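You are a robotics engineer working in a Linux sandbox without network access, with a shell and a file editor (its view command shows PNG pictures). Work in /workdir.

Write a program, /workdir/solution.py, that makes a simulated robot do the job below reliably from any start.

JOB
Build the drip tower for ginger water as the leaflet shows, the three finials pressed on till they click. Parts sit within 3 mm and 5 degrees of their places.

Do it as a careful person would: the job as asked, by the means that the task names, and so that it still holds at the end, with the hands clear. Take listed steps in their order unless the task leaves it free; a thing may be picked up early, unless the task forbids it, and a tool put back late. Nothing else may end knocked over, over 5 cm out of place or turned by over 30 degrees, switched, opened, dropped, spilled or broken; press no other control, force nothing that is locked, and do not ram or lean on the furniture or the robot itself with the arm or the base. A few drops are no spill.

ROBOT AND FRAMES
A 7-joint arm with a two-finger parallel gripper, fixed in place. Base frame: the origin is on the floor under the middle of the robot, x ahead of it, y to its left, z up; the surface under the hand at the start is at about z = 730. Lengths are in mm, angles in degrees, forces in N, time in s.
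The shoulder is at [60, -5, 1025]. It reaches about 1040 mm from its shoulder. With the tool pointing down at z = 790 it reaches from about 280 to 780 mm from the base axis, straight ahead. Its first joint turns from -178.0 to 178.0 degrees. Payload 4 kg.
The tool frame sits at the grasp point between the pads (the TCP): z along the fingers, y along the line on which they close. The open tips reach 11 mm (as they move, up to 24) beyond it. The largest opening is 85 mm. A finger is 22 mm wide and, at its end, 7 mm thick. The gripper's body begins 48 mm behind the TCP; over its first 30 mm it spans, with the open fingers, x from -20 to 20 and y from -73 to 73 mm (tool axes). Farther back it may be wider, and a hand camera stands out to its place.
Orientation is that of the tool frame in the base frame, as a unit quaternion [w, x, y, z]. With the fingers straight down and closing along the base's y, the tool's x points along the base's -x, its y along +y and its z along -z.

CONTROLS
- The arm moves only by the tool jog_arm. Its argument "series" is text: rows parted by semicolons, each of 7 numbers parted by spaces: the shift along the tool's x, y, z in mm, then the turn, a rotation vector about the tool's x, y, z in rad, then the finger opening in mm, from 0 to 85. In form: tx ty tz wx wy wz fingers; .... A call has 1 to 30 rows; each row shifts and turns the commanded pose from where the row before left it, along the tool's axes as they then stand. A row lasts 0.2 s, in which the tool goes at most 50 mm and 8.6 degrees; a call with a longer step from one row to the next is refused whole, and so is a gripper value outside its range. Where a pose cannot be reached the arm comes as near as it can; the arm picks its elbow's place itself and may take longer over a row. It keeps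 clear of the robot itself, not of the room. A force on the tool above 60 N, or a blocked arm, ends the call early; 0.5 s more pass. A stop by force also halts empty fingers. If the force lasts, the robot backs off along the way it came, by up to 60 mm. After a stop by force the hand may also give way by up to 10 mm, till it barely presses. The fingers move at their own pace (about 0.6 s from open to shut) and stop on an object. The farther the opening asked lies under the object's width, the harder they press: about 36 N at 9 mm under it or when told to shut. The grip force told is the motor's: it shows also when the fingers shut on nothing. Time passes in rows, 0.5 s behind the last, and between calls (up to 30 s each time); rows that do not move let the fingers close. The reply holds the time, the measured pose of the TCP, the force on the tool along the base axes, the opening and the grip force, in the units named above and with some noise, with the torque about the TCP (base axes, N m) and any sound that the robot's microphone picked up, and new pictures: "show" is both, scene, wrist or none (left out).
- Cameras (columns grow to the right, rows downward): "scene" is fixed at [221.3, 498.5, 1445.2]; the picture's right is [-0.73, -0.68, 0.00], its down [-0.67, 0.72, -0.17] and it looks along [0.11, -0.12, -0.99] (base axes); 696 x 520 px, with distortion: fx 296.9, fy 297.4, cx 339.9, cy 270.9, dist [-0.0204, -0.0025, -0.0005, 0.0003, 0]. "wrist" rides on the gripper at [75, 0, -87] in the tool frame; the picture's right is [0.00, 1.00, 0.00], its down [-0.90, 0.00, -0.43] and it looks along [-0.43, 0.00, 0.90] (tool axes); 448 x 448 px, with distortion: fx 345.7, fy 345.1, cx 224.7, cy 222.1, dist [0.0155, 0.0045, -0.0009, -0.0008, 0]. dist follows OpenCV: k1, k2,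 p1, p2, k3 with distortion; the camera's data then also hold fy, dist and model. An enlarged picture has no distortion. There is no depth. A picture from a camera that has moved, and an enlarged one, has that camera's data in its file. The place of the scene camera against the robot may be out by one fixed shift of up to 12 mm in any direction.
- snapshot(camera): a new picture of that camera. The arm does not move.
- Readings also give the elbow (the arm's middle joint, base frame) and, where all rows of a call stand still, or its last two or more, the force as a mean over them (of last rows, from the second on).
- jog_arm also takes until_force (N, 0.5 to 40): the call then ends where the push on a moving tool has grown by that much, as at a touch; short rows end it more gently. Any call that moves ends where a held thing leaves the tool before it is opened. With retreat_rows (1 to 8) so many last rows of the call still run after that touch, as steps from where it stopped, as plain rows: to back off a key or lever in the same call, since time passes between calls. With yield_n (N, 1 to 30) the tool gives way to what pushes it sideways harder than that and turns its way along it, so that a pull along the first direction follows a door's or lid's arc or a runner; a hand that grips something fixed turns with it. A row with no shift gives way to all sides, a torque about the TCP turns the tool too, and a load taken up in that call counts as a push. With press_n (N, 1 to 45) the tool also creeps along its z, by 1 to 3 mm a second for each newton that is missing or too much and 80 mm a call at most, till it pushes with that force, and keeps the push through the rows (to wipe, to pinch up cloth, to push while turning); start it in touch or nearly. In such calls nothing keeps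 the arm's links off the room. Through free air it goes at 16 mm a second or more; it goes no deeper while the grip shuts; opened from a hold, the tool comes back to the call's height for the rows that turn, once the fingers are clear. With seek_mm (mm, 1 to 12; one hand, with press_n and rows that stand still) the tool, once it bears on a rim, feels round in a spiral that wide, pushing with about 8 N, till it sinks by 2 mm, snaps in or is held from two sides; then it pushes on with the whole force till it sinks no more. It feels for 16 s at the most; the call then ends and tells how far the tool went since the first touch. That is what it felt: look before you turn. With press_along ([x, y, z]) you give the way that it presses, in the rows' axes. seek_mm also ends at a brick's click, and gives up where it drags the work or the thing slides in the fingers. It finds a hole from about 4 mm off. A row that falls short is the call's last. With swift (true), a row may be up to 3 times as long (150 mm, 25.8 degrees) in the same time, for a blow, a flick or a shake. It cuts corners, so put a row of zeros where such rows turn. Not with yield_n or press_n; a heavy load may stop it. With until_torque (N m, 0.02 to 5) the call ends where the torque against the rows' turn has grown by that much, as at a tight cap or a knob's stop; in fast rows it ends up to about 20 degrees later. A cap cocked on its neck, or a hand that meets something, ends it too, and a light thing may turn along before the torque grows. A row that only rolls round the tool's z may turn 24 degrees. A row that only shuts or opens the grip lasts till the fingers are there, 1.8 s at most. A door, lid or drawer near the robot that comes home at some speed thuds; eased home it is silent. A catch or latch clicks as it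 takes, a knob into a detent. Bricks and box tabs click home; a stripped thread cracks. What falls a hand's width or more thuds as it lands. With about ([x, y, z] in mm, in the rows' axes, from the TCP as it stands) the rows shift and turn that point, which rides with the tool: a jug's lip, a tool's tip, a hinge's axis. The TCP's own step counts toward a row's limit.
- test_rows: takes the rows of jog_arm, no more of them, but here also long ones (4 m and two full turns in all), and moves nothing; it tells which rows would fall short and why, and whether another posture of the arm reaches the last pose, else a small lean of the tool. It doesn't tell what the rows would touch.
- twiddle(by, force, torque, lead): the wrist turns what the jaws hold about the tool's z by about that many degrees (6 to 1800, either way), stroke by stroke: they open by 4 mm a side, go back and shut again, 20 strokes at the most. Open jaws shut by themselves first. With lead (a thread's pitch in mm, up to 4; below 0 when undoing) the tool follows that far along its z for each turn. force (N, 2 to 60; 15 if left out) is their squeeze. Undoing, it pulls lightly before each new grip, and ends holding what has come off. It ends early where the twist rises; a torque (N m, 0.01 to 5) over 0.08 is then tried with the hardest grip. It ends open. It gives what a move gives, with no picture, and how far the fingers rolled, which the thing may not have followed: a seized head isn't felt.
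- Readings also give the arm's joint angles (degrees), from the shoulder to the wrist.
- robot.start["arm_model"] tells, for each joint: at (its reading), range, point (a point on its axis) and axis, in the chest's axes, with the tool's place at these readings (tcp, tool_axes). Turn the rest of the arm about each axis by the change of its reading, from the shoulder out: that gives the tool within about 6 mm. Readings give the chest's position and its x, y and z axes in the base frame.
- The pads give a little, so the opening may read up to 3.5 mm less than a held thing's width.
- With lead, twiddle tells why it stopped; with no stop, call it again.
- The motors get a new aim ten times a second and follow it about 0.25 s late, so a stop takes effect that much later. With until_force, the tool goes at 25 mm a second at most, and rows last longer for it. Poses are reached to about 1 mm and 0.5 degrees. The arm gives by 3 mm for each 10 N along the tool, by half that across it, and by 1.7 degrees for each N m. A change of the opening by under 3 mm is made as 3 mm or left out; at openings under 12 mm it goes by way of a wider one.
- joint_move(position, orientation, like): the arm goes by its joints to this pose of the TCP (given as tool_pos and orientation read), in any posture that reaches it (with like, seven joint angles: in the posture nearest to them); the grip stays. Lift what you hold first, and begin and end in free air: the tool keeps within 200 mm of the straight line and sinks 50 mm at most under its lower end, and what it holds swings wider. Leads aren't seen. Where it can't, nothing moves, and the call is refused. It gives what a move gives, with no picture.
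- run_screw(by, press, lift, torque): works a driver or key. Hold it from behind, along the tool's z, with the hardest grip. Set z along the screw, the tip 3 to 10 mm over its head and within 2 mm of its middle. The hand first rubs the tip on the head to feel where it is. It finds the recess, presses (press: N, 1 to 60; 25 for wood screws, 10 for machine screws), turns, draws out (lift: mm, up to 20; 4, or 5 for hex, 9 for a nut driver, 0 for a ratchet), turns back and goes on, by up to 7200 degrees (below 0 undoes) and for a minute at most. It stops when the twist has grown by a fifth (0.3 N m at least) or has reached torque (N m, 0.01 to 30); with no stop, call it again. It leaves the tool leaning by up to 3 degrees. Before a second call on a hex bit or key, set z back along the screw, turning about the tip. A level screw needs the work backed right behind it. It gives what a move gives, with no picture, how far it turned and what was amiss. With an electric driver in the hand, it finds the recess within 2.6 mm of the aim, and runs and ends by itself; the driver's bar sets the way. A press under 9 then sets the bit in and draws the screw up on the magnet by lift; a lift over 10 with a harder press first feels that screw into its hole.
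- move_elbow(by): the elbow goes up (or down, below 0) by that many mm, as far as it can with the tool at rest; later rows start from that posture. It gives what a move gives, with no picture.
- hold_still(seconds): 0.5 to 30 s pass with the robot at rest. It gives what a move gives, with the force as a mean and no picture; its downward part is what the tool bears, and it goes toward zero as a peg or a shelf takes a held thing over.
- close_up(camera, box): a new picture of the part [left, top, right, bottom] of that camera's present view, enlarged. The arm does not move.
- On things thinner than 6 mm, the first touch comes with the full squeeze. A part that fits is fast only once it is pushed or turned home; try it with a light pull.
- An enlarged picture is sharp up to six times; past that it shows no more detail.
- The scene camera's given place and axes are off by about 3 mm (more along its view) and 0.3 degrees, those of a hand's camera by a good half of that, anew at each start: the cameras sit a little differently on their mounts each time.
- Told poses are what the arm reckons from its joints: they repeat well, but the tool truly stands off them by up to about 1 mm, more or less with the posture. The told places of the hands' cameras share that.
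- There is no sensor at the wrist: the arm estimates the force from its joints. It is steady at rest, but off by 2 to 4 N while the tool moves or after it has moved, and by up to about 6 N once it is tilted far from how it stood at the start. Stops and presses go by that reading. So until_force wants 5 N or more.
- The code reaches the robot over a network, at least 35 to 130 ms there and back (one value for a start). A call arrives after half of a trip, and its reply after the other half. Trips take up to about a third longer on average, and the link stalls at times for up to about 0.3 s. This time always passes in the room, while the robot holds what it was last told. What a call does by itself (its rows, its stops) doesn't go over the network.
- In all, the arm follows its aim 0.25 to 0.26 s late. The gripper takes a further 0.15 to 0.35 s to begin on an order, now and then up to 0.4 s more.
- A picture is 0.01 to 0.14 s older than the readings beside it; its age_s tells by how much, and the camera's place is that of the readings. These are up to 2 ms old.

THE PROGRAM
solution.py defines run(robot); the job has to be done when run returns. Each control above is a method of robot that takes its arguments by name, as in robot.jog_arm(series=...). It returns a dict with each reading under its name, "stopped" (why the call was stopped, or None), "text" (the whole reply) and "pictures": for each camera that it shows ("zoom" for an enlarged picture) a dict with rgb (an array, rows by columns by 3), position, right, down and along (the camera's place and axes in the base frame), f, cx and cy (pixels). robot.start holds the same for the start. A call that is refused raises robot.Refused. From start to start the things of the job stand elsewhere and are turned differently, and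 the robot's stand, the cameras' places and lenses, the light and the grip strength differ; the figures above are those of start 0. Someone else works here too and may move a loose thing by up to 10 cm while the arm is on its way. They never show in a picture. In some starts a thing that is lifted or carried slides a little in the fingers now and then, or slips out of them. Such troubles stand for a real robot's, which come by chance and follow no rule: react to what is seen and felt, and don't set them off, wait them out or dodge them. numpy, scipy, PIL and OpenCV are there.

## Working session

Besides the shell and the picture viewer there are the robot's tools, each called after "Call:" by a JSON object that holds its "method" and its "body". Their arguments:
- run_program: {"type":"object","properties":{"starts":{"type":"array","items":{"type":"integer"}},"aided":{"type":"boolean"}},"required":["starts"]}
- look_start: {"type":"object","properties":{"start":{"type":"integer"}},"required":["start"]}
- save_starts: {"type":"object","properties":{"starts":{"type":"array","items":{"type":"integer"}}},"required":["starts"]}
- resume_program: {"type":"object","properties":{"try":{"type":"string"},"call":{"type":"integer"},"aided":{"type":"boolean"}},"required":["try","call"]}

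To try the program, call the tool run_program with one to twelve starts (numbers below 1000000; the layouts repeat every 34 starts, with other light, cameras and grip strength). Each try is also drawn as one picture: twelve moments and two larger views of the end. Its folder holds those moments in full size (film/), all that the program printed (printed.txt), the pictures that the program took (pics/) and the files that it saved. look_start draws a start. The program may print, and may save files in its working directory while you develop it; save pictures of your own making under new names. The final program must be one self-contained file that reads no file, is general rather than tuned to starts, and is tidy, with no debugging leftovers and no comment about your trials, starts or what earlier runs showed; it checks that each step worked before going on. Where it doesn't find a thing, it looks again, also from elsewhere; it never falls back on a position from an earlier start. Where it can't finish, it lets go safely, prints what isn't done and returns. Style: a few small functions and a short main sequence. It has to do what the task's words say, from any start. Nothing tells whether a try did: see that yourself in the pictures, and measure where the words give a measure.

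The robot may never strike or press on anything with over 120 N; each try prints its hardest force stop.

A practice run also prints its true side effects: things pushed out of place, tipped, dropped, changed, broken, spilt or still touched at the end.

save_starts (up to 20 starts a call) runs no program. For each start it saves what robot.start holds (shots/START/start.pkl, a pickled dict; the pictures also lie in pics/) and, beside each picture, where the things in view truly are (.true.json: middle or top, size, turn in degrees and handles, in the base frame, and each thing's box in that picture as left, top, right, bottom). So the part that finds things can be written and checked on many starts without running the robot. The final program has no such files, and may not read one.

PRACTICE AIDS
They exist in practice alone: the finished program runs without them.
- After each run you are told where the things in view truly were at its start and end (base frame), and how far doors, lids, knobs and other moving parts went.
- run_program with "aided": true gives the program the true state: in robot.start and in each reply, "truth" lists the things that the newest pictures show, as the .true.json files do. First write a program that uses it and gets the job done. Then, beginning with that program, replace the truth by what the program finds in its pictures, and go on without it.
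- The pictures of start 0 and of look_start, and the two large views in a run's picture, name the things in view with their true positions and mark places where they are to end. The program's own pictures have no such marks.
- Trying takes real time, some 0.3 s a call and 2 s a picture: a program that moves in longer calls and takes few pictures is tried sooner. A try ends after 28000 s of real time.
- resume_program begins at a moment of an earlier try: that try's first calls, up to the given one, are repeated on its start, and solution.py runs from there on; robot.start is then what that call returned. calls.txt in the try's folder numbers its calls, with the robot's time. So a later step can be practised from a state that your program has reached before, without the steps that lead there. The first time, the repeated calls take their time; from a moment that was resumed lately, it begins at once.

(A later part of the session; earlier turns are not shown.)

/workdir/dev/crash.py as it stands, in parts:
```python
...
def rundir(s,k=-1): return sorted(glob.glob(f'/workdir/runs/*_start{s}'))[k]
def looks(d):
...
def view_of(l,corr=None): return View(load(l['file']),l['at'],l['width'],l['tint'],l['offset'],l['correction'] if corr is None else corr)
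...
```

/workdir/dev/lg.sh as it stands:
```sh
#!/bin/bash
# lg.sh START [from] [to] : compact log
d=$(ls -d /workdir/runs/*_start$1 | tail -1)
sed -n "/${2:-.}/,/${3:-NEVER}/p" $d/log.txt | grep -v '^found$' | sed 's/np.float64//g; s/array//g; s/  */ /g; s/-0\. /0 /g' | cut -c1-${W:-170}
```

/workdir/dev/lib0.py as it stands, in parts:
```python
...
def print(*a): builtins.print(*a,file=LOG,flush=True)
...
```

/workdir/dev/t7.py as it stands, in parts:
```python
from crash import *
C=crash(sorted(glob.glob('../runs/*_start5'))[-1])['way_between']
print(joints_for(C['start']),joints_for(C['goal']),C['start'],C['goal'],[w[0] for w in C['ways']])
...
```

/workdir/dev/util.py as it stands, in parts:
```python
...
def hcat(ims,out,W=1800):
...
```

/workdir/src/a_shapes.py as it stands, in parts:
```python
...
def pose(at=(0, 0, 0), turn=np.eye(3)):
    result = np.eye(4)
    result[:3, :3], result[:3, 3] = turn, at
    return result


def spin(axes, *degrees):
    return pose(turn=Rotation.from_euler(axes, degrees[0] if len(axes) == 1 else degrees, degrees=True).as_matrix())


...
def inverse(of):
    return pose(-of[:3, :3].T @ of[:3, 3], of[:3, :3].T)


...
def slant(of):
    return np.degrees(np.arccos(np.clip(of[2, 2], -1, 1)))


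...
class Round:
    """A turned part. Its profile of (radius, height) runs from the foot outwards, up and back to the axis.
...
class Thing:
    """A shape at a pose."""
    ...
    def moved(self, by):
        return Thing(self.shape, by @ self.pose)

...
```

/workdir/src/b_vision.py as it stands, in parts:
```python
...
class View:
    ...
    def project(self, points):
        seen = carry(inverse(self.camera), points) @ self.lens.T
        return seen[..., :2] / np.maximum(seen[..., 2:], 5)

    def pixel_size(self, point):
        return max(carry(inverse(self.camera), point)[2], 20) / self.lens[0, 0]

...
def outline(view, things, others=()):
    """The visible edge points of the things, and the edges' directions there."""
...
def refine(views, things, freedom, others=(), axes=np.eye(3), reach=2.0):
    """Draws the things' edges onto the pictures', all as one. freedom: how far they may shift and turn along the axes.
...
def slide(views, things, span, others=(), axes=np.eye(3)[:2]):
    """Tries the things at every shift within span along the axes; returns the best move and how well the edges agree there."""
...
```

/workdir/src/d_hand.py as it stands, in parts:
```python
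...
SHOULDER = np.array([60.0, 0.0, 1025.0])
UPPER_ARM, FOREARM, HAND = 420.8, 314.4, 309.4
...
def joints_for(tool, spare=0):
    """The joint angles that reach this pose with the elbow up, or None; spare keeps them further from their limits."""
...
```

View /workdir/v/a.png

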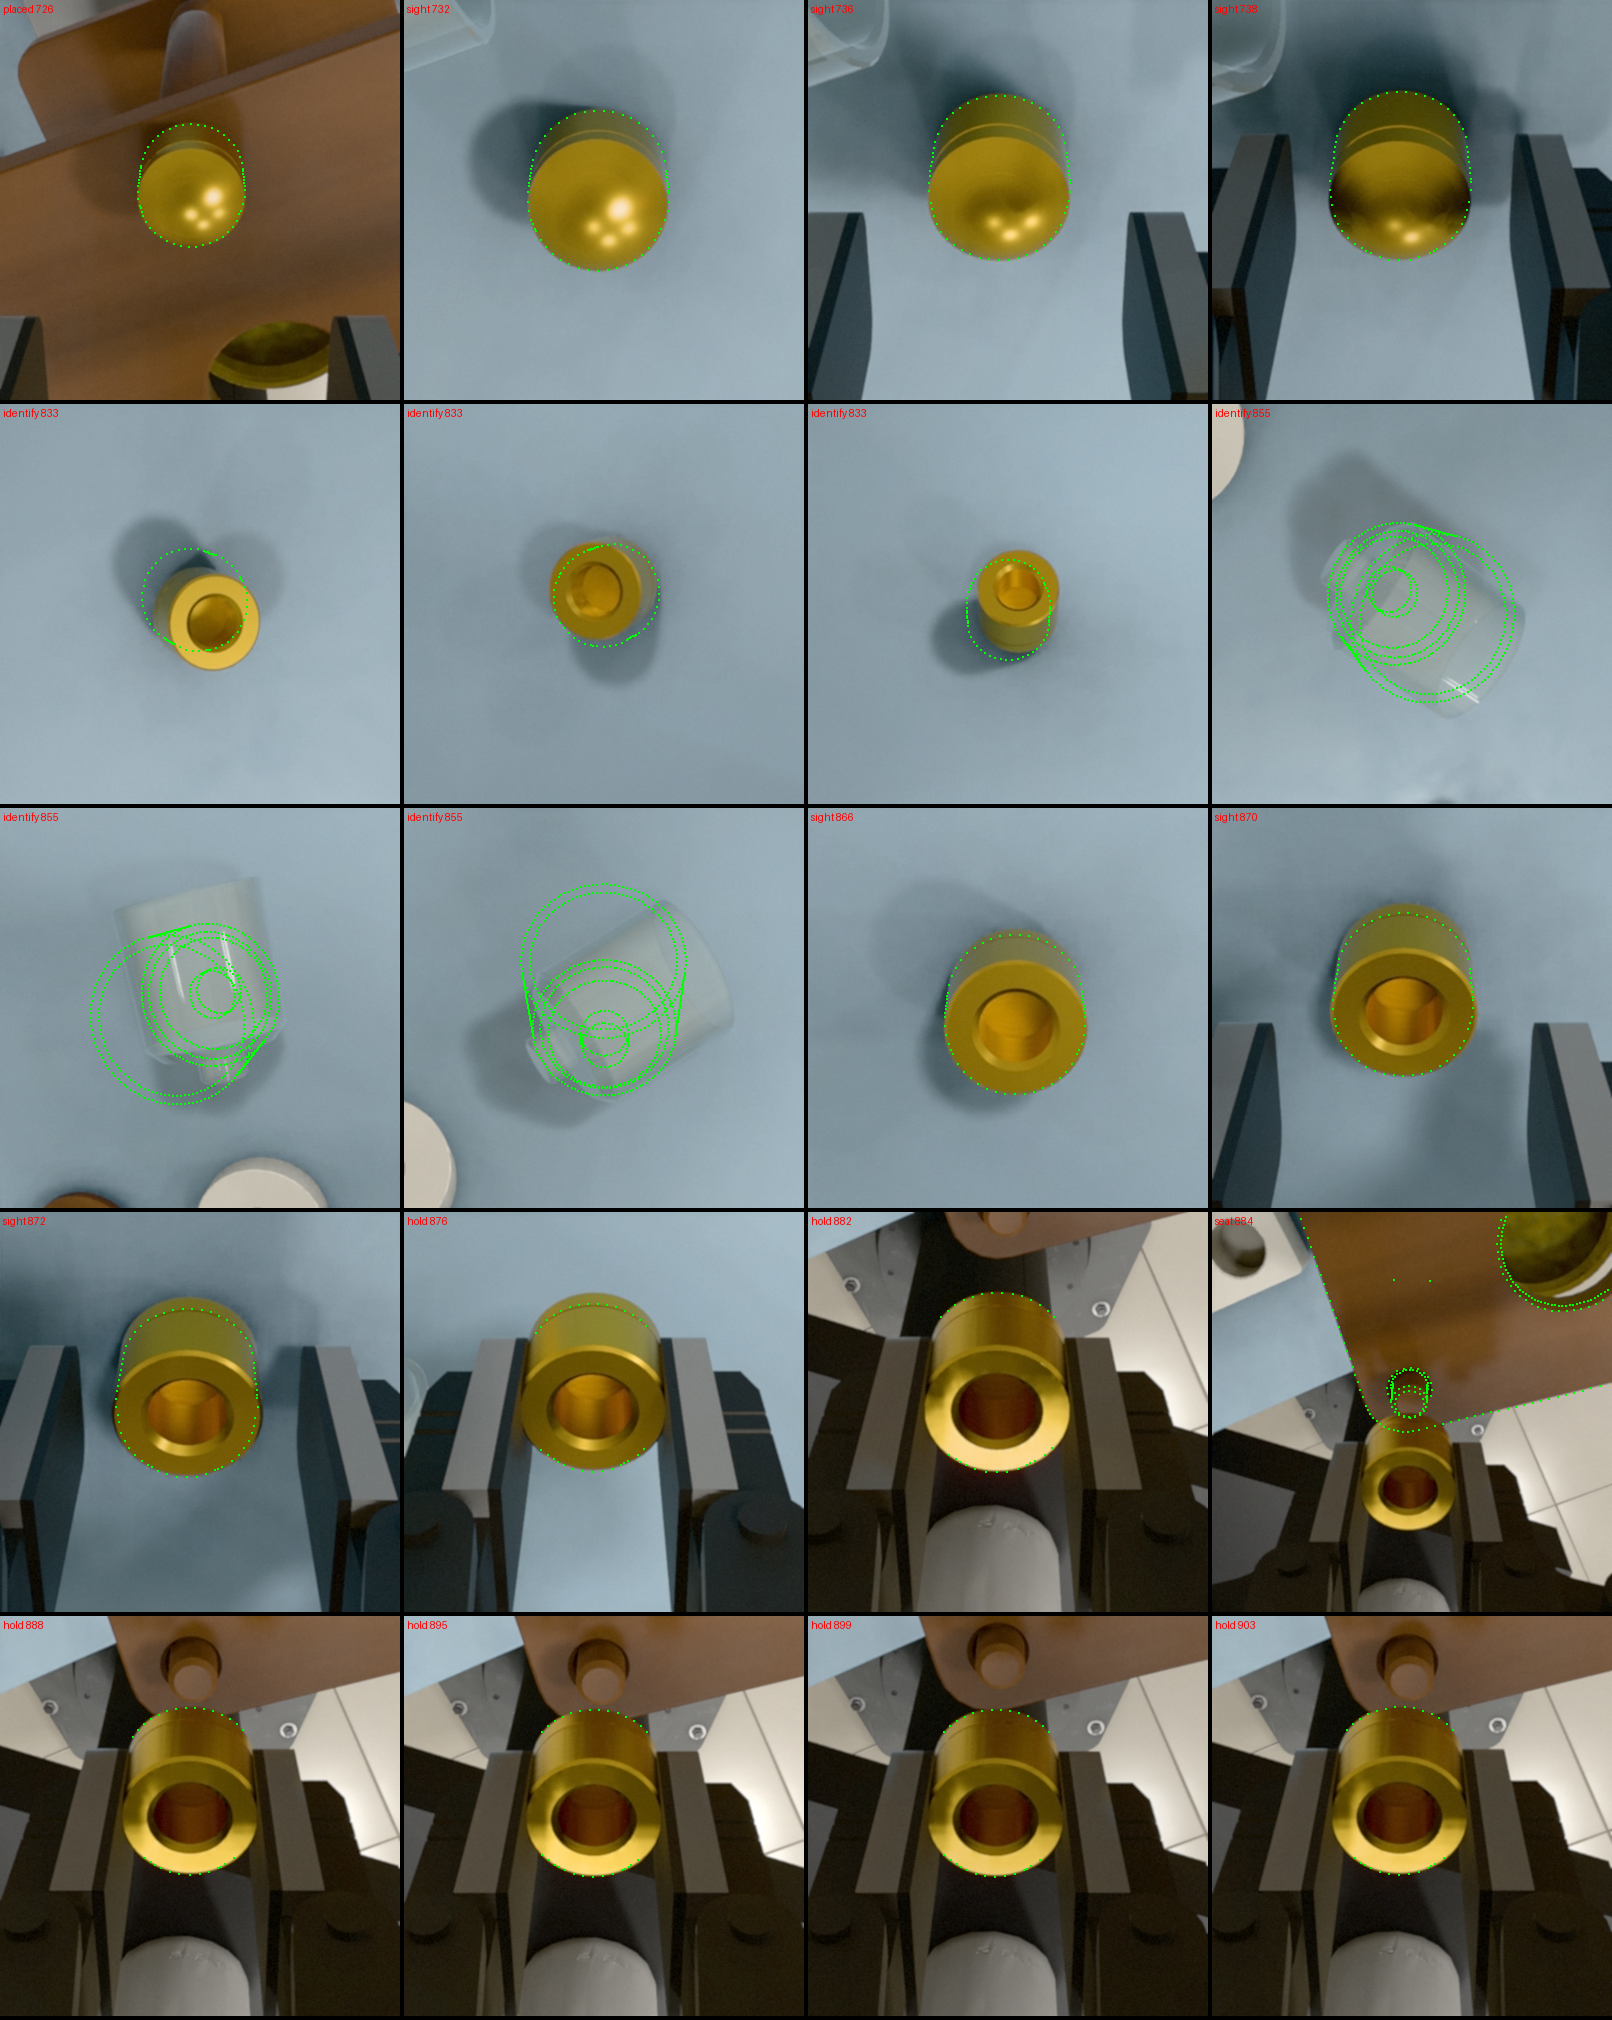

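```bash
cd /workdir/dev; grep -H -B1 "TROUBLE.*slipped" ../runs/*/log.txt | grep -v "^--" | grep TROUBLE | sed 's/..\/runs\///' | cut -c1-150; echo; for d in ../runs/02[0-9]*; do echo -n "$(basename $d):$(grep -c '^==' $d/log.txt) "; done; echo; cat ../runs/028_start7/printed.txt; W=200 ./lg.sh 7 "== finial" | grep  "TROUBLE\|identify\|found\|base\|move\|HEARD\|pick" | head -40
```

```text
023_start0/log.txt:TROUBLE the valve slipped out of the fingers 1481.5 [121.6 630.4 808.1]
023_start0/log.txt:TROUBLE the valve slipped out of the fingers 1565.6 [119.8 630.5 888.7]
023_start0/log.txt:TROUBLE the valve slipped out of the fingers 1912.4 [ 72.6 644.  855.2]
023_start0/log.txt:TROUBLE the lid slipped out of the fingers 2122.8 [723.8 231.6 977.8]
025_start8/log.txt:TROUBLE the pale post slipped out of the fingers 197.6 [ 394.8  435.4 1043. ]
027_start4/log.txt:TROUBLE the ginger basket slipped out of the fingers 500.1 [536.9 -28.9 930.4]
027_start8/log.txt:TROUBLE the finial slipped out of the fingers 815.0 [745.6 344.2 936.2]
028_start4/log.txt:TROUBLE the finial slipped out of the fingers 742.0 [704.3 -54.2 838. ]
028_start7/log.txt:TROUBLE the finial slipped out of the fingers 817.4 [694.6  -3.7 861.7]
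028_start7/log.txt:TROUBLE the finial slipped out of the fingers 2384.3 [750.6  80.3 793.4]

020_start5:16 021_start5:20 022_start5:0 023_start0:20 023_start16:20 023_start17:8 024_start1:1 024_start17:1 024_start18:9 024_start19:20 024_start20:20 024_start22:1 024_start26:4 024_start33:1 024_start8:1 024_start9:1 025_start1:14 025_start17:15 025_start18:20 025_start26:18 025_start8:4 025_start9:20 026_start1:20 026_start17:15 026_start18:20 026_start26:20 026_start33:20 026_start8:19 027_start17:20 027_start2:20 027_start26:20 027_start3:20 027_start4:19 027_start8:20 028_start10:7 028_start11:20 028_start12:20 028_start4:17 028_start6:20 028_start7:17 
Trouble: the deck is not where it was.
Trouble: the finial slipped out of the fingers.
Trouble: the finial does not go into its seat.
Trouble: the finial does not show in its seat.
Trouble: the finial does not go into its seat.
Trouble: no finial is to be seen.
Trouble: no finial is to be seen.
Trouble: no finial is to be seen.
Trouble: the finial does not go into its seat.
Trouble: the finial slipped out of the fingers.
Trouble: no finial is to be seen.
Trouble: no finial is to be seen.
Trouble: no finial is to be seen.
Not done: the finial and the 3 parts after it are not in place; only 2 of the finials clicked.
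pick finial [698.2 -3.7 741. ] tilt 0 lean 0 [0 0. 30.8]
 move False [694.6 -3.7 861.7] stopped in row 4: the held thing left the tool; the commanded pose is now the measured one [-0.2, 1.0, -0.9] 0.0 817.4
TROUBLE the finial slipped out of the fingers 817.4 [694.6 -3.7 861.7]
found finial 0.59 [688. -32. 730.]|
 identify tank [412.3 121.6 767. ] finial 0.03 [411. 120. 741.] t0| tank 0.67 [411. 121. 767.] t0|
 identify finial [590.2 120.2 741. ] finial 0.48 [591. 120. 741.] t0| finial 0.30 [587. 119. 740.] t90|
pick finial [688.2 -32.3 741. ] tilt 0 lean 0 [0 0. 30.8]
TROUBLE the finial does not go into its seat 1066.5 [ 474.6 172.5 1050.8]
found ring 0.50 [707. 142. 730.]| finial 0.51 [689. -28. 730.]| finial 0.55 [806. 557. 730.]| lid 0.51 [760. 80. 730.]|
pick finial [689.4 -28.3 741. ] tilt 0 lean 0 [0 0. 30.8]
TROUBLE the finial does not show in its seat 1312.9 [ 375. 133.5 1149.7]
found finial 0.63 [760. 84. 730.]| finial 0.52 [590. 120. 730.]|
pick finial [759.6 83.6 741. ] tilt 0 lean 0 [0 0. 30.8]
TROUBLE the finial does not go into its seat 1526.9 [ 480. 175. 1053.9]
 identify ring [706.9 142. 739. ] ring 0.44 [705. 142. 739.] t0| finial 0.05 [707. 142. 741.] t0| lid 0.03 [706. 142. 744.] t0| ring 0.18 [685. 148. 759.] t91| finial 0.00 [707. 142. 741.] t90| lid 0.
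 identify finial [590.2 120.4 741. ] finial 0.49 [591. 120. 741.] t0| lid 0.03 [587. 119. 744.] t0| finial 0.28 [588. 119. 740.] t90| lid 0.03 [577. 128. 747.] t148|
 identify lid [758.9 80.6 744. ] finial 0.23 [762. 85. 741.] t0| lid 0.63 [758. 81. 744.] t0|
 identify finial [518. 416. 740.9] finial 0.10 [521. 420. 741.] t0| finial 0.14 [520. 419. 741.] t89|
pick finial [590.9 120.2 741. ] tilt 8 lean 8 [-0.6 0. 30.9]
 HEARD snap 1757.4
pick finial [874.9 -30.8 741. ] tilt 24 lean 24 [ 2.2 0. 31.6]
 HEARD snap 1815.8
TROUBLE no finial is to be seen 1819.1 [ 575.6 205.5 1079.1]
found ring 0.59 [707. 142. 730.]| tank 0.51 [412. 122. 730.]| lid 0.52 [759. 80. 730.]|
 identify finial [520. 416. 740.9] finial 0.08 [523. 414. 741.] t0| finial 0.13 [519. 418. 741.] t89|
 identify finial [422. 420. 740.9] finial 0.03 [424. 416. 741.] t0| finial 0.04 [426. 414. 740.] t93|
 identify finial [482. 464. 740.9] finial 0.04 [494. 453. 741.] t0| finial 0.07 [481. 471. 740.] t86|
TROUBLE no finial is to be seen 1943.3 [ 354.7 323.5 1011.5]
 identify lid [759. 81. 744.] finial 0.22 [761. 84. 741.] t0| lid 0.62 [758. 80. 744.] t0|
 identify finial [518. 416. 740.9] finial 0.08 [524. 413. 741.] t0| finial 0.15 [519. 419. 740.] t90|
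 identify finial [500. 398. 740.9] finial 0.02 [497. 414. 741.] t0| finial 0.13 [520. 418. 740.] t90|
 identify finial [384. 592. 740.9] finial 0.03 [384. 603. 741.] t0| finial 0.04 [389. 591. 740.] t90|
TROUBLE no finial is to be seen 2091.4 [ 292.5 425.8 1011.7]
found finial 0.64 [759. 84. 730.]|
pick finial [759. 84.3 741. ] tilt 0 lean 0 [0 0. 30.8]
TROUBLE the finial does not go into its seat 2369.4 [ 504.2 275.3 1053.8]
TROUBLE the finial slipped out of the fingers 2384.3 [750.6 80.3 793.4]
found lid 0.51 [756. 67. 730.]|
 identify finial [520. 416. 740.9] finial 0.08 [522. 419. 741.] t0| finial 0.14 [520. 419. 741.] t89|
 identify finial [420. 418. 740.9] finial 0.02 [424. 413. 741.] t0| finial 0.03 [426. 414. 741.] t93|
```

```bash
cd /workdir/dev; cat ../runs/028_start10/printed.txt; W=200 ./lg.sh 10 | grep  "TROUBLE\|identify\|found\|base\|move\|HEARD\|pick\|==" | head -70; grep -n -i "refus" ../runs/028_start10/calls.txt | head
```

```text
Trouble: the arm was held up on its way.
Trouble: the arm was held up on its way.
Trouble: no filter disc is to be seen.
Trouble: the arm was held up on its way.
Trouble: no filter disc is to be seen.
Trouble: no filter disc is to be seen.
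Trouble: the arm was held up on its way.
Trouble: the arm was held up on its way.
Trouble: no filter disc is to be seen.
Trouble: no filter disc is to be seen.
Not done: the filter disc and the 13 parts after it are not in place; only 0 of the finials clicked.
== carafe 1.3
base 0.56
found deck 0.71 [555. 170. 740.]| deck 0.60 [581. -60. 742.]| rack 0.65 [350. -1. 730.]|
found ring 0.54 [ 500. -450. 730.]| carafe 0.66 [ 413. -432. 730.]| pale post 0.56 [321. 86. 750.]| pale post 0.55 [314. -14. 750.]| ginger basket 0.54 [ 368. -524. 730.]| finial 0.52 [ 363. -193. 730
 identify tank [ 292.3 -219.1 767. ] pale post 0.03 [ 275. -207. 791.] t0| funnel 0.02 [ 292. -221. 758.] t0| filter disc 0.03 [ 294. -218. 738.] t0| cumin basket 0.03 [ 291. -220. 743.] t0| lemon pee
 identify pale post [318.4 36.5 811.5] pale post 0.61 [319. 34. 812.] t0| funnel 0.08 [335. 42. 764.] t0| filter disc 0.02 [306. 21. 739.] t0| cumin basket 0.04 [310. 21. 743.] t0| lemon peel basket 0
 identify dark post [380.9 31.3 814. ] funnel 0.10 [392. 37. 764.] t0| filter disc 0.00 [381. 31. 738.] t0| cumin basket 0.00 [381. 31. 743.] t0| lemon peel basket 0.00 [381. 31. 743.] t0| dark post 0
 identify finial [ 625. -413.4 741. ] funnel 0.01 [ 625. -405. 758.] t0| filter disc 0.02 [ 621. -411. 738.] t0| cumin basket 0.01 [ 640. -414. 743.] t0| lemon peel basket 0.03 [ 640. -414. 743.] t0| 
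 identify funnel [306.6 -72.5 764. ] funnel 0.68 [307. -76. 764.] t0| filter disc 0.25 [298. -85. 739.] t0| cumin basket 0.02 [299. -85. 743.] t0| lemon peel basket 0.02 [299. -85. 743.] t0| dark post
 identify dark post [376.5 -18.8 814. ] filter disc 0.00 [377. -19. 738.] t0| cumin basket 0.00 [377. -19. 743.] t0| lemon peel basket 0.00 [377. -19. 743.] t0| dark post 0.60 [377. -21. 814.] t0| lid
 identify dark post [383.4 80.6 814. ] filter disc 0.00 [383. 81. 738.] t0| cumin basket 0.02 [368. 79. 743.] t0| lemon peel basket 0.02 [368. 79. 743.] t0| dark post 0.58 [384. 79. 814.] t0| lid 0.00
 identify filter disc [ 846. -210. 740.] filter disc 0.08 [ 848. -224. 738.] t0| cumin basket 0.01 [ 837. -224. 743.] t0| lemon peel basket 0.03 [ 837. -224. 743.] t0| lid 0.03 [ 857. -206. 744.] t0| 
 identify filter disc [798. 222. 740.] filter disc 0.04 [786. 223. 738.] t0| cumin basket 0.01 [797. 207. 743.] t0| lemon peel basket 0.01 [797. 207. 743.] t0| lid 0.02 [784. 237. 744.] t0| filter dis
 move False [ 159.8 -38.1 1061.4] None [-0.5, 0.7, 0.0] 85.2 282.1
TROUBLE the arm was held up on its way 282.1 [ 159.8 -38.1 1061.4]
found pale post 0.56 [318. 36. 750.]|
 identify finial [ 627.1 -412.7 741. ] funnel 0.01 [ 626. -405. 758.] t0| filter disc 0.02 [ 621. -417. 738.] t0| cumin basket 0.01 [ 641. -414. 743.] t0| lemon peel basket 0.03 [ 641. -414. 743.] t0|
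 identify finial [ 364.3 -192.4 741. ] funnel 0.01 [ 367. -200. 758.] t0| filter disc 0.01 [ 359. -197. 738.] t0| cumin basket 0.01 [ 379. -193. 743.] t0| lemon peel basket 0.03 [ 379. -193. 743.] t0|
 identify dark post [375.9 -19.1 814. ] funnel 0.08 [388. -14. 764.] t0| filter disc 0.00 [376. -19. 738.] t0| cumin basket 0.00 [376. -19. 743.] t0| lemon peel basket 0.00 [376. -19. 743.] t0| dark p
 identify funnel [306.5 -72.4 764. ] funnel 0.68 [307. -76. 764.] t0| filter disc 0.26 [298. -85. 739.] t0| cumin basket 0.02 [298. -85. 743.] t0| lemon peel basket 0.02 [298. -85. 743.] t0| dark post
 identify tank [ 292.1 -219.7 767. ] filter disc 0.03 [ 294. -218. 738.] t0| cumin basket 0.03 [ 291. -220. 743.] t0| lemon peel basket 0.03 [ 291. -220. 743.] t0| dark post 0.02 [ 280. -205. 802.] t0
 identify dark post [380.2 31.2 814. ] filter disc 0.00 [380. 31. 738.] t0| cumin basket 0.00 [380. 31. 743.] t0| lemon peel basket 0.00 [380. 31. 743.] t0| dark post 0.57 [381. 29. 814.] t0| lid 0.00
 identify dark post [383. 80.7 814. ] filter disc 0.00 [383. 81. 738.] t0| cumin basket 0.01 [370. 79. 743.] t0| lemon peel basket 0.01 [370. 79. 743.] t0| dark post 0.58 [384. 79. 814.] t0| lid 0.01 
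 identify filter disc [ 846. -208. 740.] filter disc 0.08 [ 849. -224. 738.] t0| cumin basket 0.01 [ 838. -224. 743.] t0| lemon peel basket 0.03 [ 838. -224. 743.] t0| lid 0.03 [ 855. -208. 744.] t0| 
 identify filter disc [792. 278. 740.] filter disc 0.02 [775. 275. 738.] t0| cumin basket 0.02 [777. 261. 743.] t0| lemon peel basket 0.02 [777. 261. 743.] t0| lid 0.02 [778. 263. 744.] t0| filter dis
 move False [ 162.3 -21.5 1064.6] None [0.5, -0.1, 0.2] 85.2 552.8
TROUBLE the arm was held up on its way 552.8 [ 162.3 -21.5 1064.6]
found finial 0.50 [ 363. -193. 730.]|
 identify dark post [377. -18.7 814. ] funnel 0.07 [389. -14. 764.] t0| filter disc 0.00 [377. -19. 738.] t0| cumin basket 0.00 [377. -19. 743.] t0| lemon peel basket 0.00 [377. -19. 743.] t0| dark po
 identify funnel [307.5 -72.8 764. ] funnel 0.67 [307. -75. 764.] t0| filter disc 0.23 [298. -85. 739.] t0| cumin basket 0.03 [299. -85. 743.] t0| lemon peel basket 0.03 [299. -85. 743.] t0| dark post
 identify finial [ 624.1 -413.5 741. ] filter disc 0.02 [ 621. -416. 738.] t0| cumin basket 0.01 [ 640. -414. 743.] t0| lemon peel basket 0.03 [ 640. -414. 743.] t0| dark post 0.02 [ 624. -414. 802.] 
 identify tank [ 293.5 -219.8 767. ] filter disc 0.03 [ 294. -218. 738.] t0| cumin basket 0.03 [ 291. -220. 743.] t0| lemon peel basket 0.03 [ 291. -220. 743.] t0| dark post 0.02 [ 276. -207. 802.] t0
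 identify dark post [383.4 80.7 814. ] filter disc 0.00 [383. 81. 738.] t0| cumin basket 0.02 [369. 79. 743.] t0| lemon peel basket 0.02 [369. 79. 743.] t0| dark post 0.59 [384. 79. 814.] t0| lid 0.01
 identify dark post [379.1 30.6 814. ] filter disc 0.00 [379. 31. 738.] t0| cumin basket 0.00 [379. 31. 743.] t0| lemon peel basket 0.00 [379. 31. 743.] t0| dark post 0.57 [381. 29. 814.] t0| lid 0.00
 identify filter disc [ 844. -208. 740.] filter disc 0.08 [ 845. -224. 738.] t0| cumin basket 0.01 [ 837. -224. 743.] t0| lemon peel basket 0.03 [ 837. -224. 743.] t0| lid 0.06 [ 837. -226. 744.] t0| 
 identify filter disc [820. 232. 740.] filter disc 0.04 [809. 234. 738.] t0| cumin basket 0.01 [811. 238. 743.] t0| lemon peel basket 0.01 [811. 238. 743.] t0| lid 0.01 [807. 240. 744.] t0| filter dis
 identify lid [566. 70. 746.2] filter disc 0.01 [554. 61. 738.] t0| cumin basket 0.01 [584. 56. 743.] t0| lemon peel basket 0.02 [584. 56. 743.] t0| lid 0.03 [583. 54. 744.] t0| filter disc 0.00 [583.
 identify lid [572. 26. 746.2] filter disc 0.01 [586. 30. 738.] t0| cumin basket 0.01 [585. 34. 743.] t0| lemon peel basket 0.02 [585. 34. 743.] t0| lid 0.05 [590. 39. 744.] t0| filter disc 0.01 [584.
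pick carafe [ 413. -431.9 761. ] tilt 0 lean 0 [0 0. 47.3]
== pale post 882.7
pick pale post [321. 85.5 811.5] tilt 0 lean 0 [0 0. 93.9]
== pale post 925.1
pick pale post [318.2 36.3 811.5] tilt 0 lean 0 [0 0. 93.9]
== pale post 966.9
pick pale post [314.3 -13.7 811.5] tilt 0 lean 0 [ 0 0. 105.9]
== deck 1005.8
pick deck [581.4 -60.2 747.6] tilt 2 lean 0 [ 0. 29.1 20.5]
== funnel 1051.8
pick funnel [306.6 -75.4 764. ] tilt 8 lean 8 [-0.1 0. 55.2]
== filter disc 1089.3
TROUBLE no filter disc is to be seen 1089.3 [ 464.8 -284.3 948.2]
 identify finial [ 364.1 -192. 741. ] filter disc 0.01 [ 359. -197. 738.] t0| cumin basket 0.01 [ 379. -194. 743.] t0| lemon peel basket 0.03 [ 379. -194. 743.] t0| dark post 0.02 [ 363. -192. 802.] t
 identify finial [ 627.3 -412.7 741. ] filter disc 0.02 [ 621. -417. 738.] t0| cumin basket 0.01 [ 641. -414. 743.] t0| lemon peel basket 0.03 [ 641. -414. 743.] t0| dark post 0.02 [ 624. -414. 802.] 
 identify tank [ 292.3 -219. 767. ] filter disc 0.04 [ 294. -218. 738.] t0| cumin basket 0.03 [ 291. -220. 743.] t0| lemon peel basket 0.03 [ 291. -220. 743.] t0| dark post 0.02 [ 276. -207. 802.] t0|
 identify dark post [376.6 -19. 814. ] filter disc 0.00 [377. -19. 738.] t0| cumin basket 0.00 [377. -19. 743.] t0| lemon peel basket 0.00 [377. -19. 743.] t0| dark post 0.62 [377. -21. 814.] t0| lid 
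 identify dark post [380.6 31.2 814. ] filter disc 0.00 [381. 31. 738.] t0| cumin basket 0.00 [381. 31. 743.] t0| lemon peel basket 0.00 [381. 31. 743.] t0| dark post 0.58 [381. 29. 814.] t0| lid 0.00
 identify dark post [383.5 80.3 814. ] filter disc 0.00 [383. 80. 738.] t0| cumin basket 0.00 [383. 80. 743.] t0| lemon peel basket 0.00 [383. 80. 743.] t0| dark post 0.59 [384. 79. 814.] t0| lid 0.00
 identify filter disc [ 846. -208. 740.] filter disc 0.09 [ 848. -224. 738.] t0| cumin basket 0.01 [ 837. -224. 743.] t0| lemon peel basket 0.03 [ 837. -224. 743.] t0| lid 0.03 [ 854. -206. 744.] t0| 
 identify filter disc [792. 278. 740.] filter disc 0.02 [775. 276. 738.] t0| cumin basket 0.02 [777. 261. 743.] t0| lemon peel basket 0.02 [777. 261. 743.] t0| lid 0.02 [778. 263. 744.] t0| filter dis
 move False [ 162. -23.3 1063.9] None [-0.6, -0.2, 0.7] 85.2 1339.7
TROUBLE the arm was held up on its way 1339.7 [ 162. -23.3 1063.9]
 identify finial [ 363.6 -192.4 741. ] filter disc 0.01 [ 358. -198. 738.] t0| cumin basket 0.01 [ 379. -192. 743.] t0| lemon peel basket 0.02 [ 379. -192. 743.] t0| dark post 0.02 [ 362. -192. 802.] 
 identify finial [ 624. -413.5 741. ] filter disc 0.02 [ 621. -412. 739.] t0| cumin basket 0.01 [ 640. -413. 743.] t0| lemon peel basket 0.03 [ 640. -413. 743.] t0| dark post 0.02 [ 624. -414. 802.] t
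 identify tank [ 293.4 -219.8 767. ] filter disc 0.03 [ 294. -218. 738.] t0| cumin basket 0.03 [ 292. -220. 743.] t0| lemon peel basket 0.03 [ 292. -220. 743.] t0| dark post 0.02 [ 280. -205. 802.] t0
 identify dark post [377.2 -19.1 814. ] filter disc 0.00 [377. -19. 738.] t0| cumin basket 0.00 [377. -19. 743.] t0| lemon peel basket 0.00 [377. -19. 743.] t0| dark post 0.62 [377. -21. 814.] t0| lid
 identify dark post [383.4 80.6 814. ] filter disc 0.00 [383. 81. 738.] t0| cumin basket 0.02 [368. 79. 743.] t0| lemon peel basket 0.02 [368. 79. 743.] t0| dark post 0.60 [384. 79. 814.] t0| lid 0.00
 identify dark post [380.1 30.5 814. ] filter disc 0.00 [380. 30. 738.] t0| cumin basket 0.00 [380. 30. 743.] t0| lemon peel basket 0.00 [380. 30. 743.] t0| dark post 0.58 [380. 29. 814.] t0| lid 0.00
 identify filter disc [ 846. -210. 740.] filter disc 0.10 [ 847. -224. 738.] t0| cumin basket 0.01 [ 837. -224. 743.] t0| lemon peel basket 0.03 [ 837. -224. 743.] t0| lid 0.03 [ 854. -206. 744.] t0| 
 identify filter disc [822. 232. 740.] filter disc 0.02 [819. 232. 739.] t0| cumin basket 0.01 [810. 238. 743.] t0| lemon peel basket 0.01 [810. 238. 743.] t0| lid 0.01 [806. 240. 744.] t0| filter dis
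 identify lid [566. 70. 746.2] filter disc 0.01 [554. 60. 739.] t0| cumin basket 0.01 [583. 58. 743.] t0| lemon peel basket 0.01 [583. 58. 743.] t0| lid 0.06 [548. 54. 744.] t0| filter disc 0.00 [583.
```

```bash
cd /workdir/dev; ls -ld --time-style=full-iso ../runs/02[678]_start*/solution.py ../runs/02[678]_start*/printed.txt | awk '{print $7,$9}' | cut -c1-8,19- | paste - - ; awk '{ if ($0 ~ /3[3-6][0-9][0-9]\./) print }' ../runs/028_start4/calls.txt | cut -c1-170 | sed -n '1,12p'; tail -5 ../runs/028_start4/calls.txt | cut -c1-200; ls ../runs/028_start4/film
```

```text
09:31:21 ../runs/026_start1/printed.txt	09:05:26 ../runs/026_start1/solution.py
09:34:54 ../runs/026_start17/printed.txt	09:05:26 ../runs/026_start17/solution.py
09:48:01 ../runs/026_start18/printed.txt	09:05:39 ../runs/026_start18/solution.py
09:34:01 ../runs/026_start26/printed.txt	09:05:40 ../runs/026_start26/solution.py
09:35:31 ../runs/026_start33/printed.txt	09:05:26 ../runs/026_start33/solution.py
09:54:28 ../runs/026_start8/printed.txt	09:05:26 ../runs/026_start8/solution.py
14:57:59 ../runs/027_start17/printed.txt	14:29:41 ../runs/027_start17/solution.py
14:53:45 ../runs/027_start2/printed.txt	14:29:54 ../runs/027_start2/solution.py
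14:58:33 ../runs/027_start26/printed.txt	14:29:54 ../runs/027_start26/solution.py
14:53:39 ../runs/027_start3/printed.txt	14:29:43 ../runs/027_start3/solution.py
15:12:31 ../runs/027_start4/printed.txt	14:29:42 ../runs/027_start4/solution.py
14:58:54 ../runs/027_start8/printed.txt	14:29:42 ../runs/027_start8/solution.py
16:02:50 ../runs/028_start10/printed.txt	15:24:03 ../runs/028_start10/solution.py
15:45:10 ../runs/028_start11/printed.txt	15:24:14 ../runs/028_start11/solution.py
15:47:23 ../runs/028_start12/printed.txt	15:24:04 ../runs/028_start12/solution.py
17:26:31 ../runs/028_start4/printed.txt	15:24:04 ../runs/028_start4/solution.py
15:46:24 ../runs/028_start6/printed.txt	15:24:15 ../runs/028_start6/solution.py
16:29:00 ../runs/028_start7/printed.txt	15:24:04 ../runs/028_start7/solution.py
2232 3307.1 s jog_arm
2233 3307.9 s joint_move
2234 3309.0 s jog_arm
2235 3309.1 s close_up
2236 3315.2 s jog_arm
2237 3316.6 s joint_move
2238 3318.3 s jog_arm
2239 3318.4 s close_up
2240 3322.0 s jog_arm
2241 3323.5 s joint_move
2242 3324.7 s jog_arm
2243 3324.8 s close_up
2416 3680.1 s jog_arm
2417 3681.0 s joint_move
2418 3681.1 s snapshot
2419 3685.4 s jog_arm
2420 3688.1 s jog_arm
00_0s.png
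01_97s.png
02_199s.png
03_318s.png
04_615s.png
05_934s.png
06_1276s.png
07_1751s.png
08_2390s.png
09_2798s.png
10_3270s.png
11_3688s.png
```

```bash
cd /workdir/dev; cat > t24.py <<'E'
from crash import *
d=rundir(4); L=looks(d)
for l in L:
    if l['time']>3100:
        v=view_of(l); 
        # tool pose from the camera
        m=inverse(L[0]['at'])@L[0]['told']; t=l['told']@inverse(m)
        print('%.0f'%l['time'],l['extra'].middle,t[:3,3],joints_for(t), (t[:3,3]-HAND*t[:3,2]-SHOULDER))
print(L[-1]['tower'][0].middle)
E
python3 t24.py
```

```text
3109 [392.  372.  740.9] [ 265.4  230.7 1011.6] None [ 86.2 100.1 240.5]
3109 [392.  372.  740.9] [ 340.1  422.9 1062.6] [  63.7   30.1    0.    64.3   11.9   89.6 -157.5] [232.5 470.2 339.6]
3136 [738.    8.  758.9] [566.3   6.6 961.3] None [328.6   6.2 189.5]
3136 [738.    8.  758.9] [ 759.5   79.6 1013.4] None [704.2 145.9 290.5]
3136 [738.    8.  758.9] [ 487.3  111.6 1048.4] [  42.1    7.     0.   117.    56.2   52.5 -152.3] [231.2 209.2 241.9]
3230 [486.  -60.  740.9] [ 298.1  -33.1 1011.2] None [ 63.1  -6.  240. ]
3230 [486.  -60.  740.9] [ 500.1   10.8 1063.5] [   9.3   20.8    0.    78.8   11.4   84.9 -160.7] [453.3  74.5 341. ]
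3325 [894.3 361.2 741. ] [679.4 268.8 974. ] None [417.6 183.  167.3]
3325 [894.3 361.2 741. ] [ 817.   407.  1058.7] None [685.5 448.9 331.8]
3325 [894.3 361.2 741. ] [659.9 375.8 972.9] [  45.7   40.2    0.    79.3   54.2   41.5 -134.7] [381.3 390.1 166.4]
3348 [936.4 259.3 741. ] [711.9 193.7 975. ] None [442.9 133.8 170.1]
3348 [936.4 259.3 741. ] [ 865.7  314.2 1059. ] None [740.3 363.8 332.4]
3348 [936.4 259.3 741. ] [705.2 301.7 973.1] [  38.5   40.8    0.    78.    53.2   41.9 -133.3] [430.8 342.8 167.3]
3372 [759.1 517.7 767. ] [ 570.5  379.3 1000.4] None [334.9 250.5 195.2]
3372 [759.1 517.7 767. ] [ 674.2  544.2 1085.3] None [536.  567.5 358.7]
3372 [759.1 517.7 767. ] [527.  478.5 999.1] [  60.4   34.     0.    85.8   54.6   42.3 -136.3] [251.  441.8 192.6]
3396 [472.  -48.  740.9] [ 283.4  -25.3 1011.3] None [ 48.8  -3.  240.8]
3396 [472.  -48.  740.9] [ 484.1   24.2 1063. ] [  11.6   18.9    0.    81.7   11.5   84.3 -161.5] [436.3  89.6 340.2]
3423 [736.    8.  758.9] [564.3   6.3 961.7] None [327.5   6.1 190.6]
3423 [736.    8.  758.9] [ 757.2   80.6 1013.4] None [701.4 147.4 290.5]
3423 [736.    8.  758.9] [ 485.4  112.1 1047.9] [  42.5    7.     0.   117.    56.1   52.9 -152.6] [229.9 210.9 241.4]
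3509 [ 97.5 291.5 767. ] [  72.5  103.7 1037.5] None [-12.  -71.8 266.1]
3509 [ 97.5 291.5 767. ] [  25.5  303.7 1089.1] [ 107.7    2.8    0.    97.1   11.1   85.9 -167.9] [-100.5  314.7  366.2]
3534 [444.  -20.  740.9] [ 254.    -9.6 1010.8] None [ 16.9   0.1 239.3]
3534 [444.  -20.  740.9] [ 433.    53.7 1130.4] [  17.6   11.6    0.    79.2   11.5   94.2 -161.8] [380.7 120.4 407.4]
3559 [390.  372.  740.9] [ 263.8  230.4 1010.8] None [ 83.9  98.9 238.9]
3559 [390.  372.  740.9] [ 338.   422.5 1063.2] [  63.8   29.9    0.    64.6   11.7   89.6 -157.5] [230.9 469.3 340.4]
3583 [328.  542.  740.9] [ 243.5  371.9 1011.4] [ 64.3  -2.8   0.  127.8   2.2  19.9  -2.5] [102.9 213.7 239.8]
3583 [328.  542.  740.9] [ 264.7  577.4 1063.1] [  76.5   49.7    0.    27.8   12.6  105.6 -151.5] [146.1 610.7 340. ]
3583 [328.  542.  740.9] [ 122.   365.7 1030.1] [ 116.1    2.3    0.   126.7   56.4   57.1 -163.7] [-114.8  234.7  222.5]
3609 [736.    8.  758.9] [564.3   6.8 961.1] None [326.8   6.6 189.5]
3609 [736.    8.  758.9] [ 756.8   80.3 1013.8] None [700.5 145.9 291.1]
3609 [736.    8.  758.9] [ 485.   111.8 1048.6] [  42.4    6.8    0.   117.1   55.9   52.7 -152.3] [229.4 209.4 242.6]
[457.2  92.9 741. ]
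```

```bash
cd /workdir/dev; cat > t25.py <<'E'
from crash import *
from PIL import ImageDraw
d=rundir(4); L=looks(d)
# upside-down finial: multi view fit
G=[l for l in L if l['tag']=='identify' and abs(l['time']-833)<2]+[l for l in L if l['tag']=='sight' and 860<l['time']<875]
V=[view_of(l) for l in G]
U=[l for l in L if l['tag']=='sight' and 725<l['time']<740]; VU=[view_of(l) for l in U]
prof=eval(sys.argv[1]); F=Round("finial","gold",prof,(10.9,12))
t=Thing(F,pose([721,-106,730+F.height])@spin('x',180))
t=t.moved(slide(V[:3],[t],8)[0])
for r in (3,2,1): m,s=refine(V[:3],[t],[3,3,3,2,2,.1],reach=r); t=t.moved(m)
print(s,t.pose[:3,3],slant(t.pose))
u=Thing(F,U[-1]['extra'].pose)
for r in (2,1): m,s=refine(VU,[u],[3,3,.01,.01,.01,.1],reach=r); u=u.moved(m)
print(s,u.pose[:3,3])
ims=[]
for v,t in [(v,t) for v in V[:3]+V[4:5]]+[(v,u) for v in VU[:2]]:
    c=v.project(t.middle); h=19/v.pixel_size(t.middle); S=540; k=S/(2*h)
    im=Image.fromarray((255*(v.rgb/255)**0.7).clip(0,255).astype('u1')).transform((S,S),Image.EXTENT,(c[0]-h+.5,c[1]-h+.5,c[0]+h+.5,c[1]+h+.5),Image.BICUBIC); D=ImageDraw.Draw(im)
    for x,y in (v.project(outline(v,[t])[0])-c+h)*k: D.rectangle([x-1,y-1,x+1,y+1],fill=(255,0,0))
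    ims.append(im)
hcat(ims,'../v/a.png',1640)
E
python3 t25.py "[(0,12),(5.2,12),(5.2,1),(6.2,0),(10,0),(10.9,0.9),(10.9, 11), (10.1, 15.2), (7.7, 18.8), (4.2, 21.2), (0, 22)]"
```

```text
0.5131384654656733 [ 719.5 -107.7  751.6] 177.67513033958755
0.6047582017754282 [704.4 -53.7 730. ]
```

View /workdir/v/a.png

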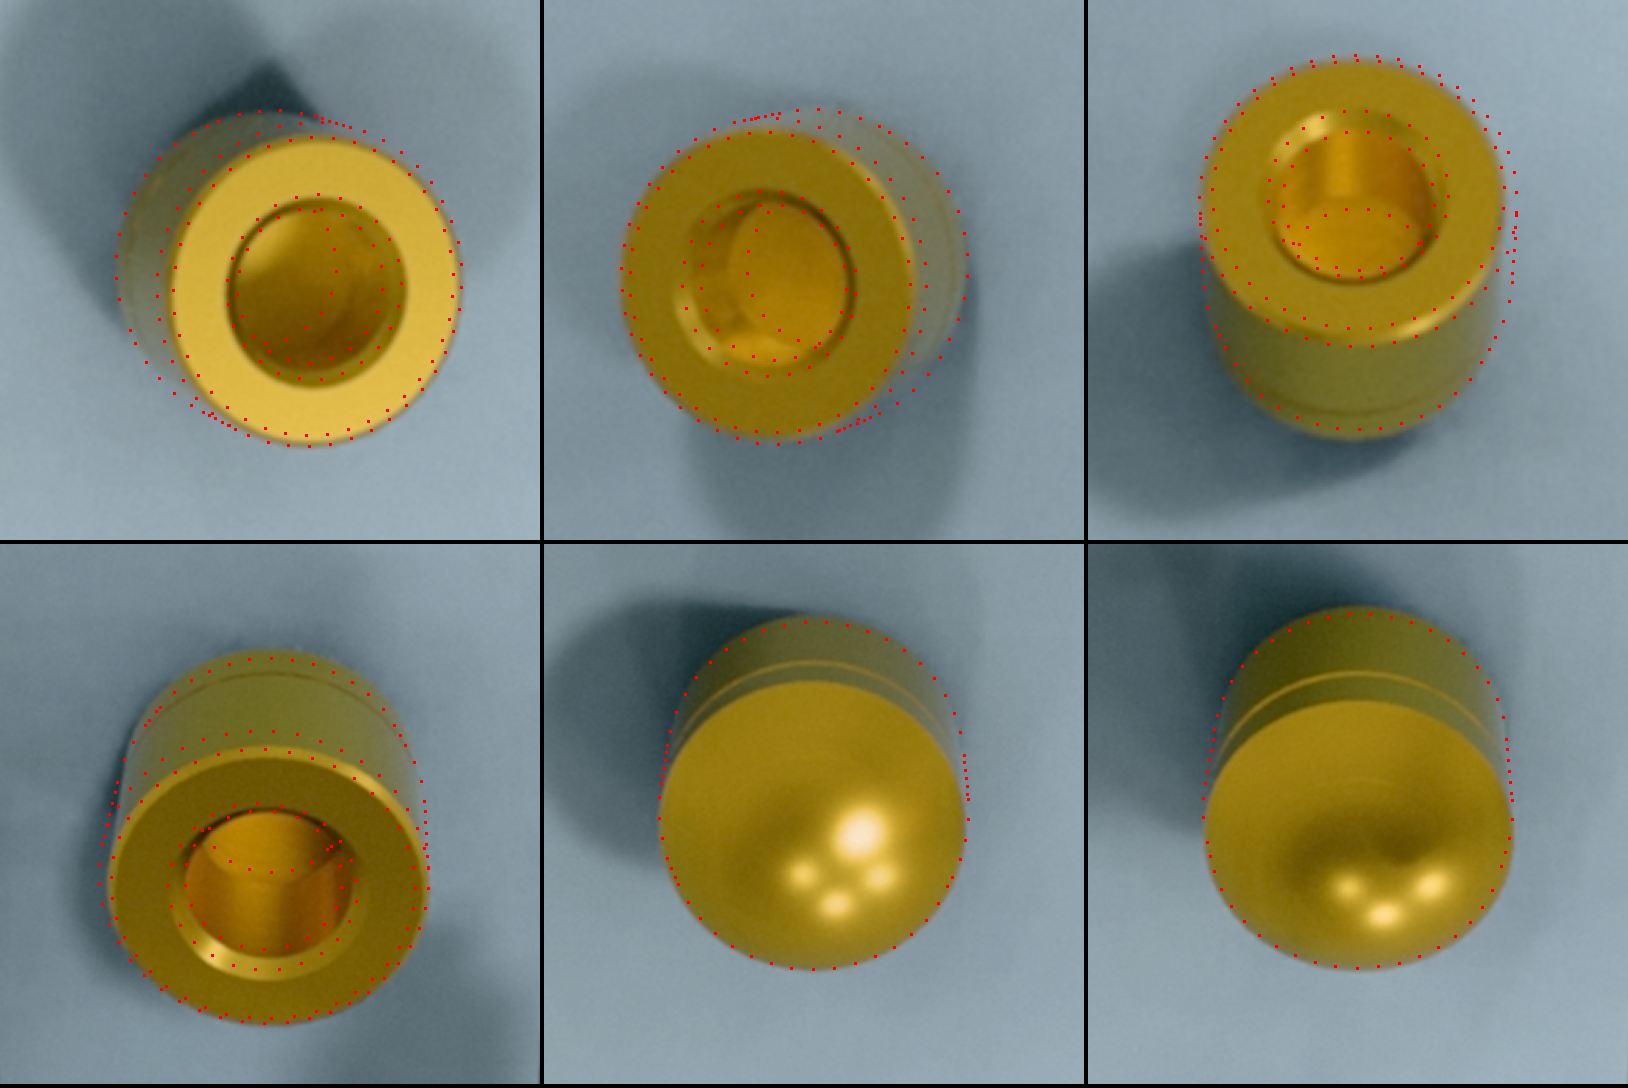

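```bash
cd /workdir/dev; sed -i "s/m=inverse(L\[0\]\['at'\])@L\[0\]\['told'\]/s=[x for x in L if x['tag']=='sight'][0]; m=inverse(s['at'])@s['told']/; s/>3100/>3400/" t24.py; python3 t24.py; for h in 13 14 15 16 17; do echo $h; python3 t25.py "[(0,12),(5.3,12),(5.3,1.2),(6.5,0),(10.2,0),(10.9,0.7),(10.9,$h),(7.5,$h+(22-$h)*.6),(4,22-(22-$h)*.1),(0,22)]"; done;  python3 t25.py "[(0,12),(5.3,12),(5.3,1.2),(6.5,0),(10.2,0),(10.9,0.7),(10.9,15),(7.5,19.2),(4,21.3),(0,22)]"
```

```text
3423 [736.    8.  758.9] [686.6   7.6 942.7] [ 0.7 37.3  0.  74.8 -0.  52.9 70. ] [546.4   6.6 216.5]
3423 [736.    8.  758.9] [686.8   6.9 943.1] [  0.7  37.5   0.   74.3   0.2  53.5 -70.2] [548.    6.9 217.3]
3423 [736.    8.  758.9] [ 546.5    6.  1029.5] [  1.1   5.3   0.  115.5   1.4  24.2  -1.7] [309.1   5.8 258. ]
3509 [ 97.5 291.5 767. ] [  88.6  225.1 1018.7] [ 82.6 -21.2   0.  129.7  -0.1  56.3  69.9] [ 18.9 144.9 292.4]
3509 [ 97.5 291.5 767. ] [  89.2  224.5 1018.4] [ 82.8 -21.3   0.  129.8   0.2  56.3 -70. ] [ 18.1 144.3 292. ]
3534 [444.  -20.  740.9] [376.3 -15.5 992.1] [ -3.1  -5.3   0.  124.5  -0.4  45.7  70.5] [235.4 -12.6 265.8]
3534 [444.  -20.  740.9] [ 358.4  -15.7 1060. ] [ -2.8 -11.7   0.  116.    0.3  60.8 -70.1] [219.2 -10.6 334.1]
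3559 [390.  372.  740.9] [345.4 321.7 992.4] [ 48.5   9.8   0.  108.5   0.1  46.4  69.8] [231.1 260.8 265.9]
3559 [390.  372.  740.9] [345.6 321.1 992.6] [ 48.4   9.9   0.  108.1   0.   47.  -69.8] [232.6 261.6 266.6]
3583 [328.  542.  740.9] [297.8 481.6 992.8] [63.8 23.2  0.  89.4  0.1 52.3 70. ] [201.6 409.  266.4]
3583 [328.  542.  740.9] [298.7 481.4 992.7] [ 63.8  23.4   0.   89.    0.4  52.7 -70.2] [202.1 410.5 266.6]
3583 [328.  542.  740.9] [ 244.3  372.4 1011.9] [ 63.9  -2.8   0.  127.9   1.1  19.5  -1.2] [103.9 212.5 239.3]
3609 [736.    8.  758.9] [686.7   8.  942.4] [ 0.7 37.2  0.  75.  -0.1 52.6 69.9] [545.7   6.7 216. ]
3609 [736.    8.  758.9] [686.5   6.8 943.1] [  0.6  37.4   0.   74.4  -0.1  53.3 -69.8] [547.4   5.5 217.2]
3609 [736.    8.  758.9] [ 546.4    5.9 1029.9] [  0.8   5.3   0.  115.4   0.5  24.4  -0.6] [309.2   4.5 258.5]
[457.2  92.9 741. ]
13
0.522770287028952 [ 719.4 -107.7  752.2] 179.2624254721171
0.5471870829678334 [703.6 -53.9 730. ]
14
0.5207224846425743 [ 719.5 -107.7  752. ] 178.69546156233
0.5885088147917952 [704.2 -53.8 730. ]
15
0.5195097484067353 [ 719.5 -107.7  752. ] 178.13771887087455
0.6337209472269828 [704.6 -53.8 730. ]
16
0.5179567429208229 [ 719.4 -107.7  752.2] 177.84239906852224
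0.5874362641186126 [704.8 -53.7 730. ]
17
0.5138283916512024 [ 719.4 -107.7  752.4] 177.4553673155085
0.5073041033995616 [704.9 -53.7 730. ]
0.5195097484067353 [ 719.5 -107.7  752. ] 178.13771887087455
0.6337209472269828 [704.6 -53.8 730. ]
```

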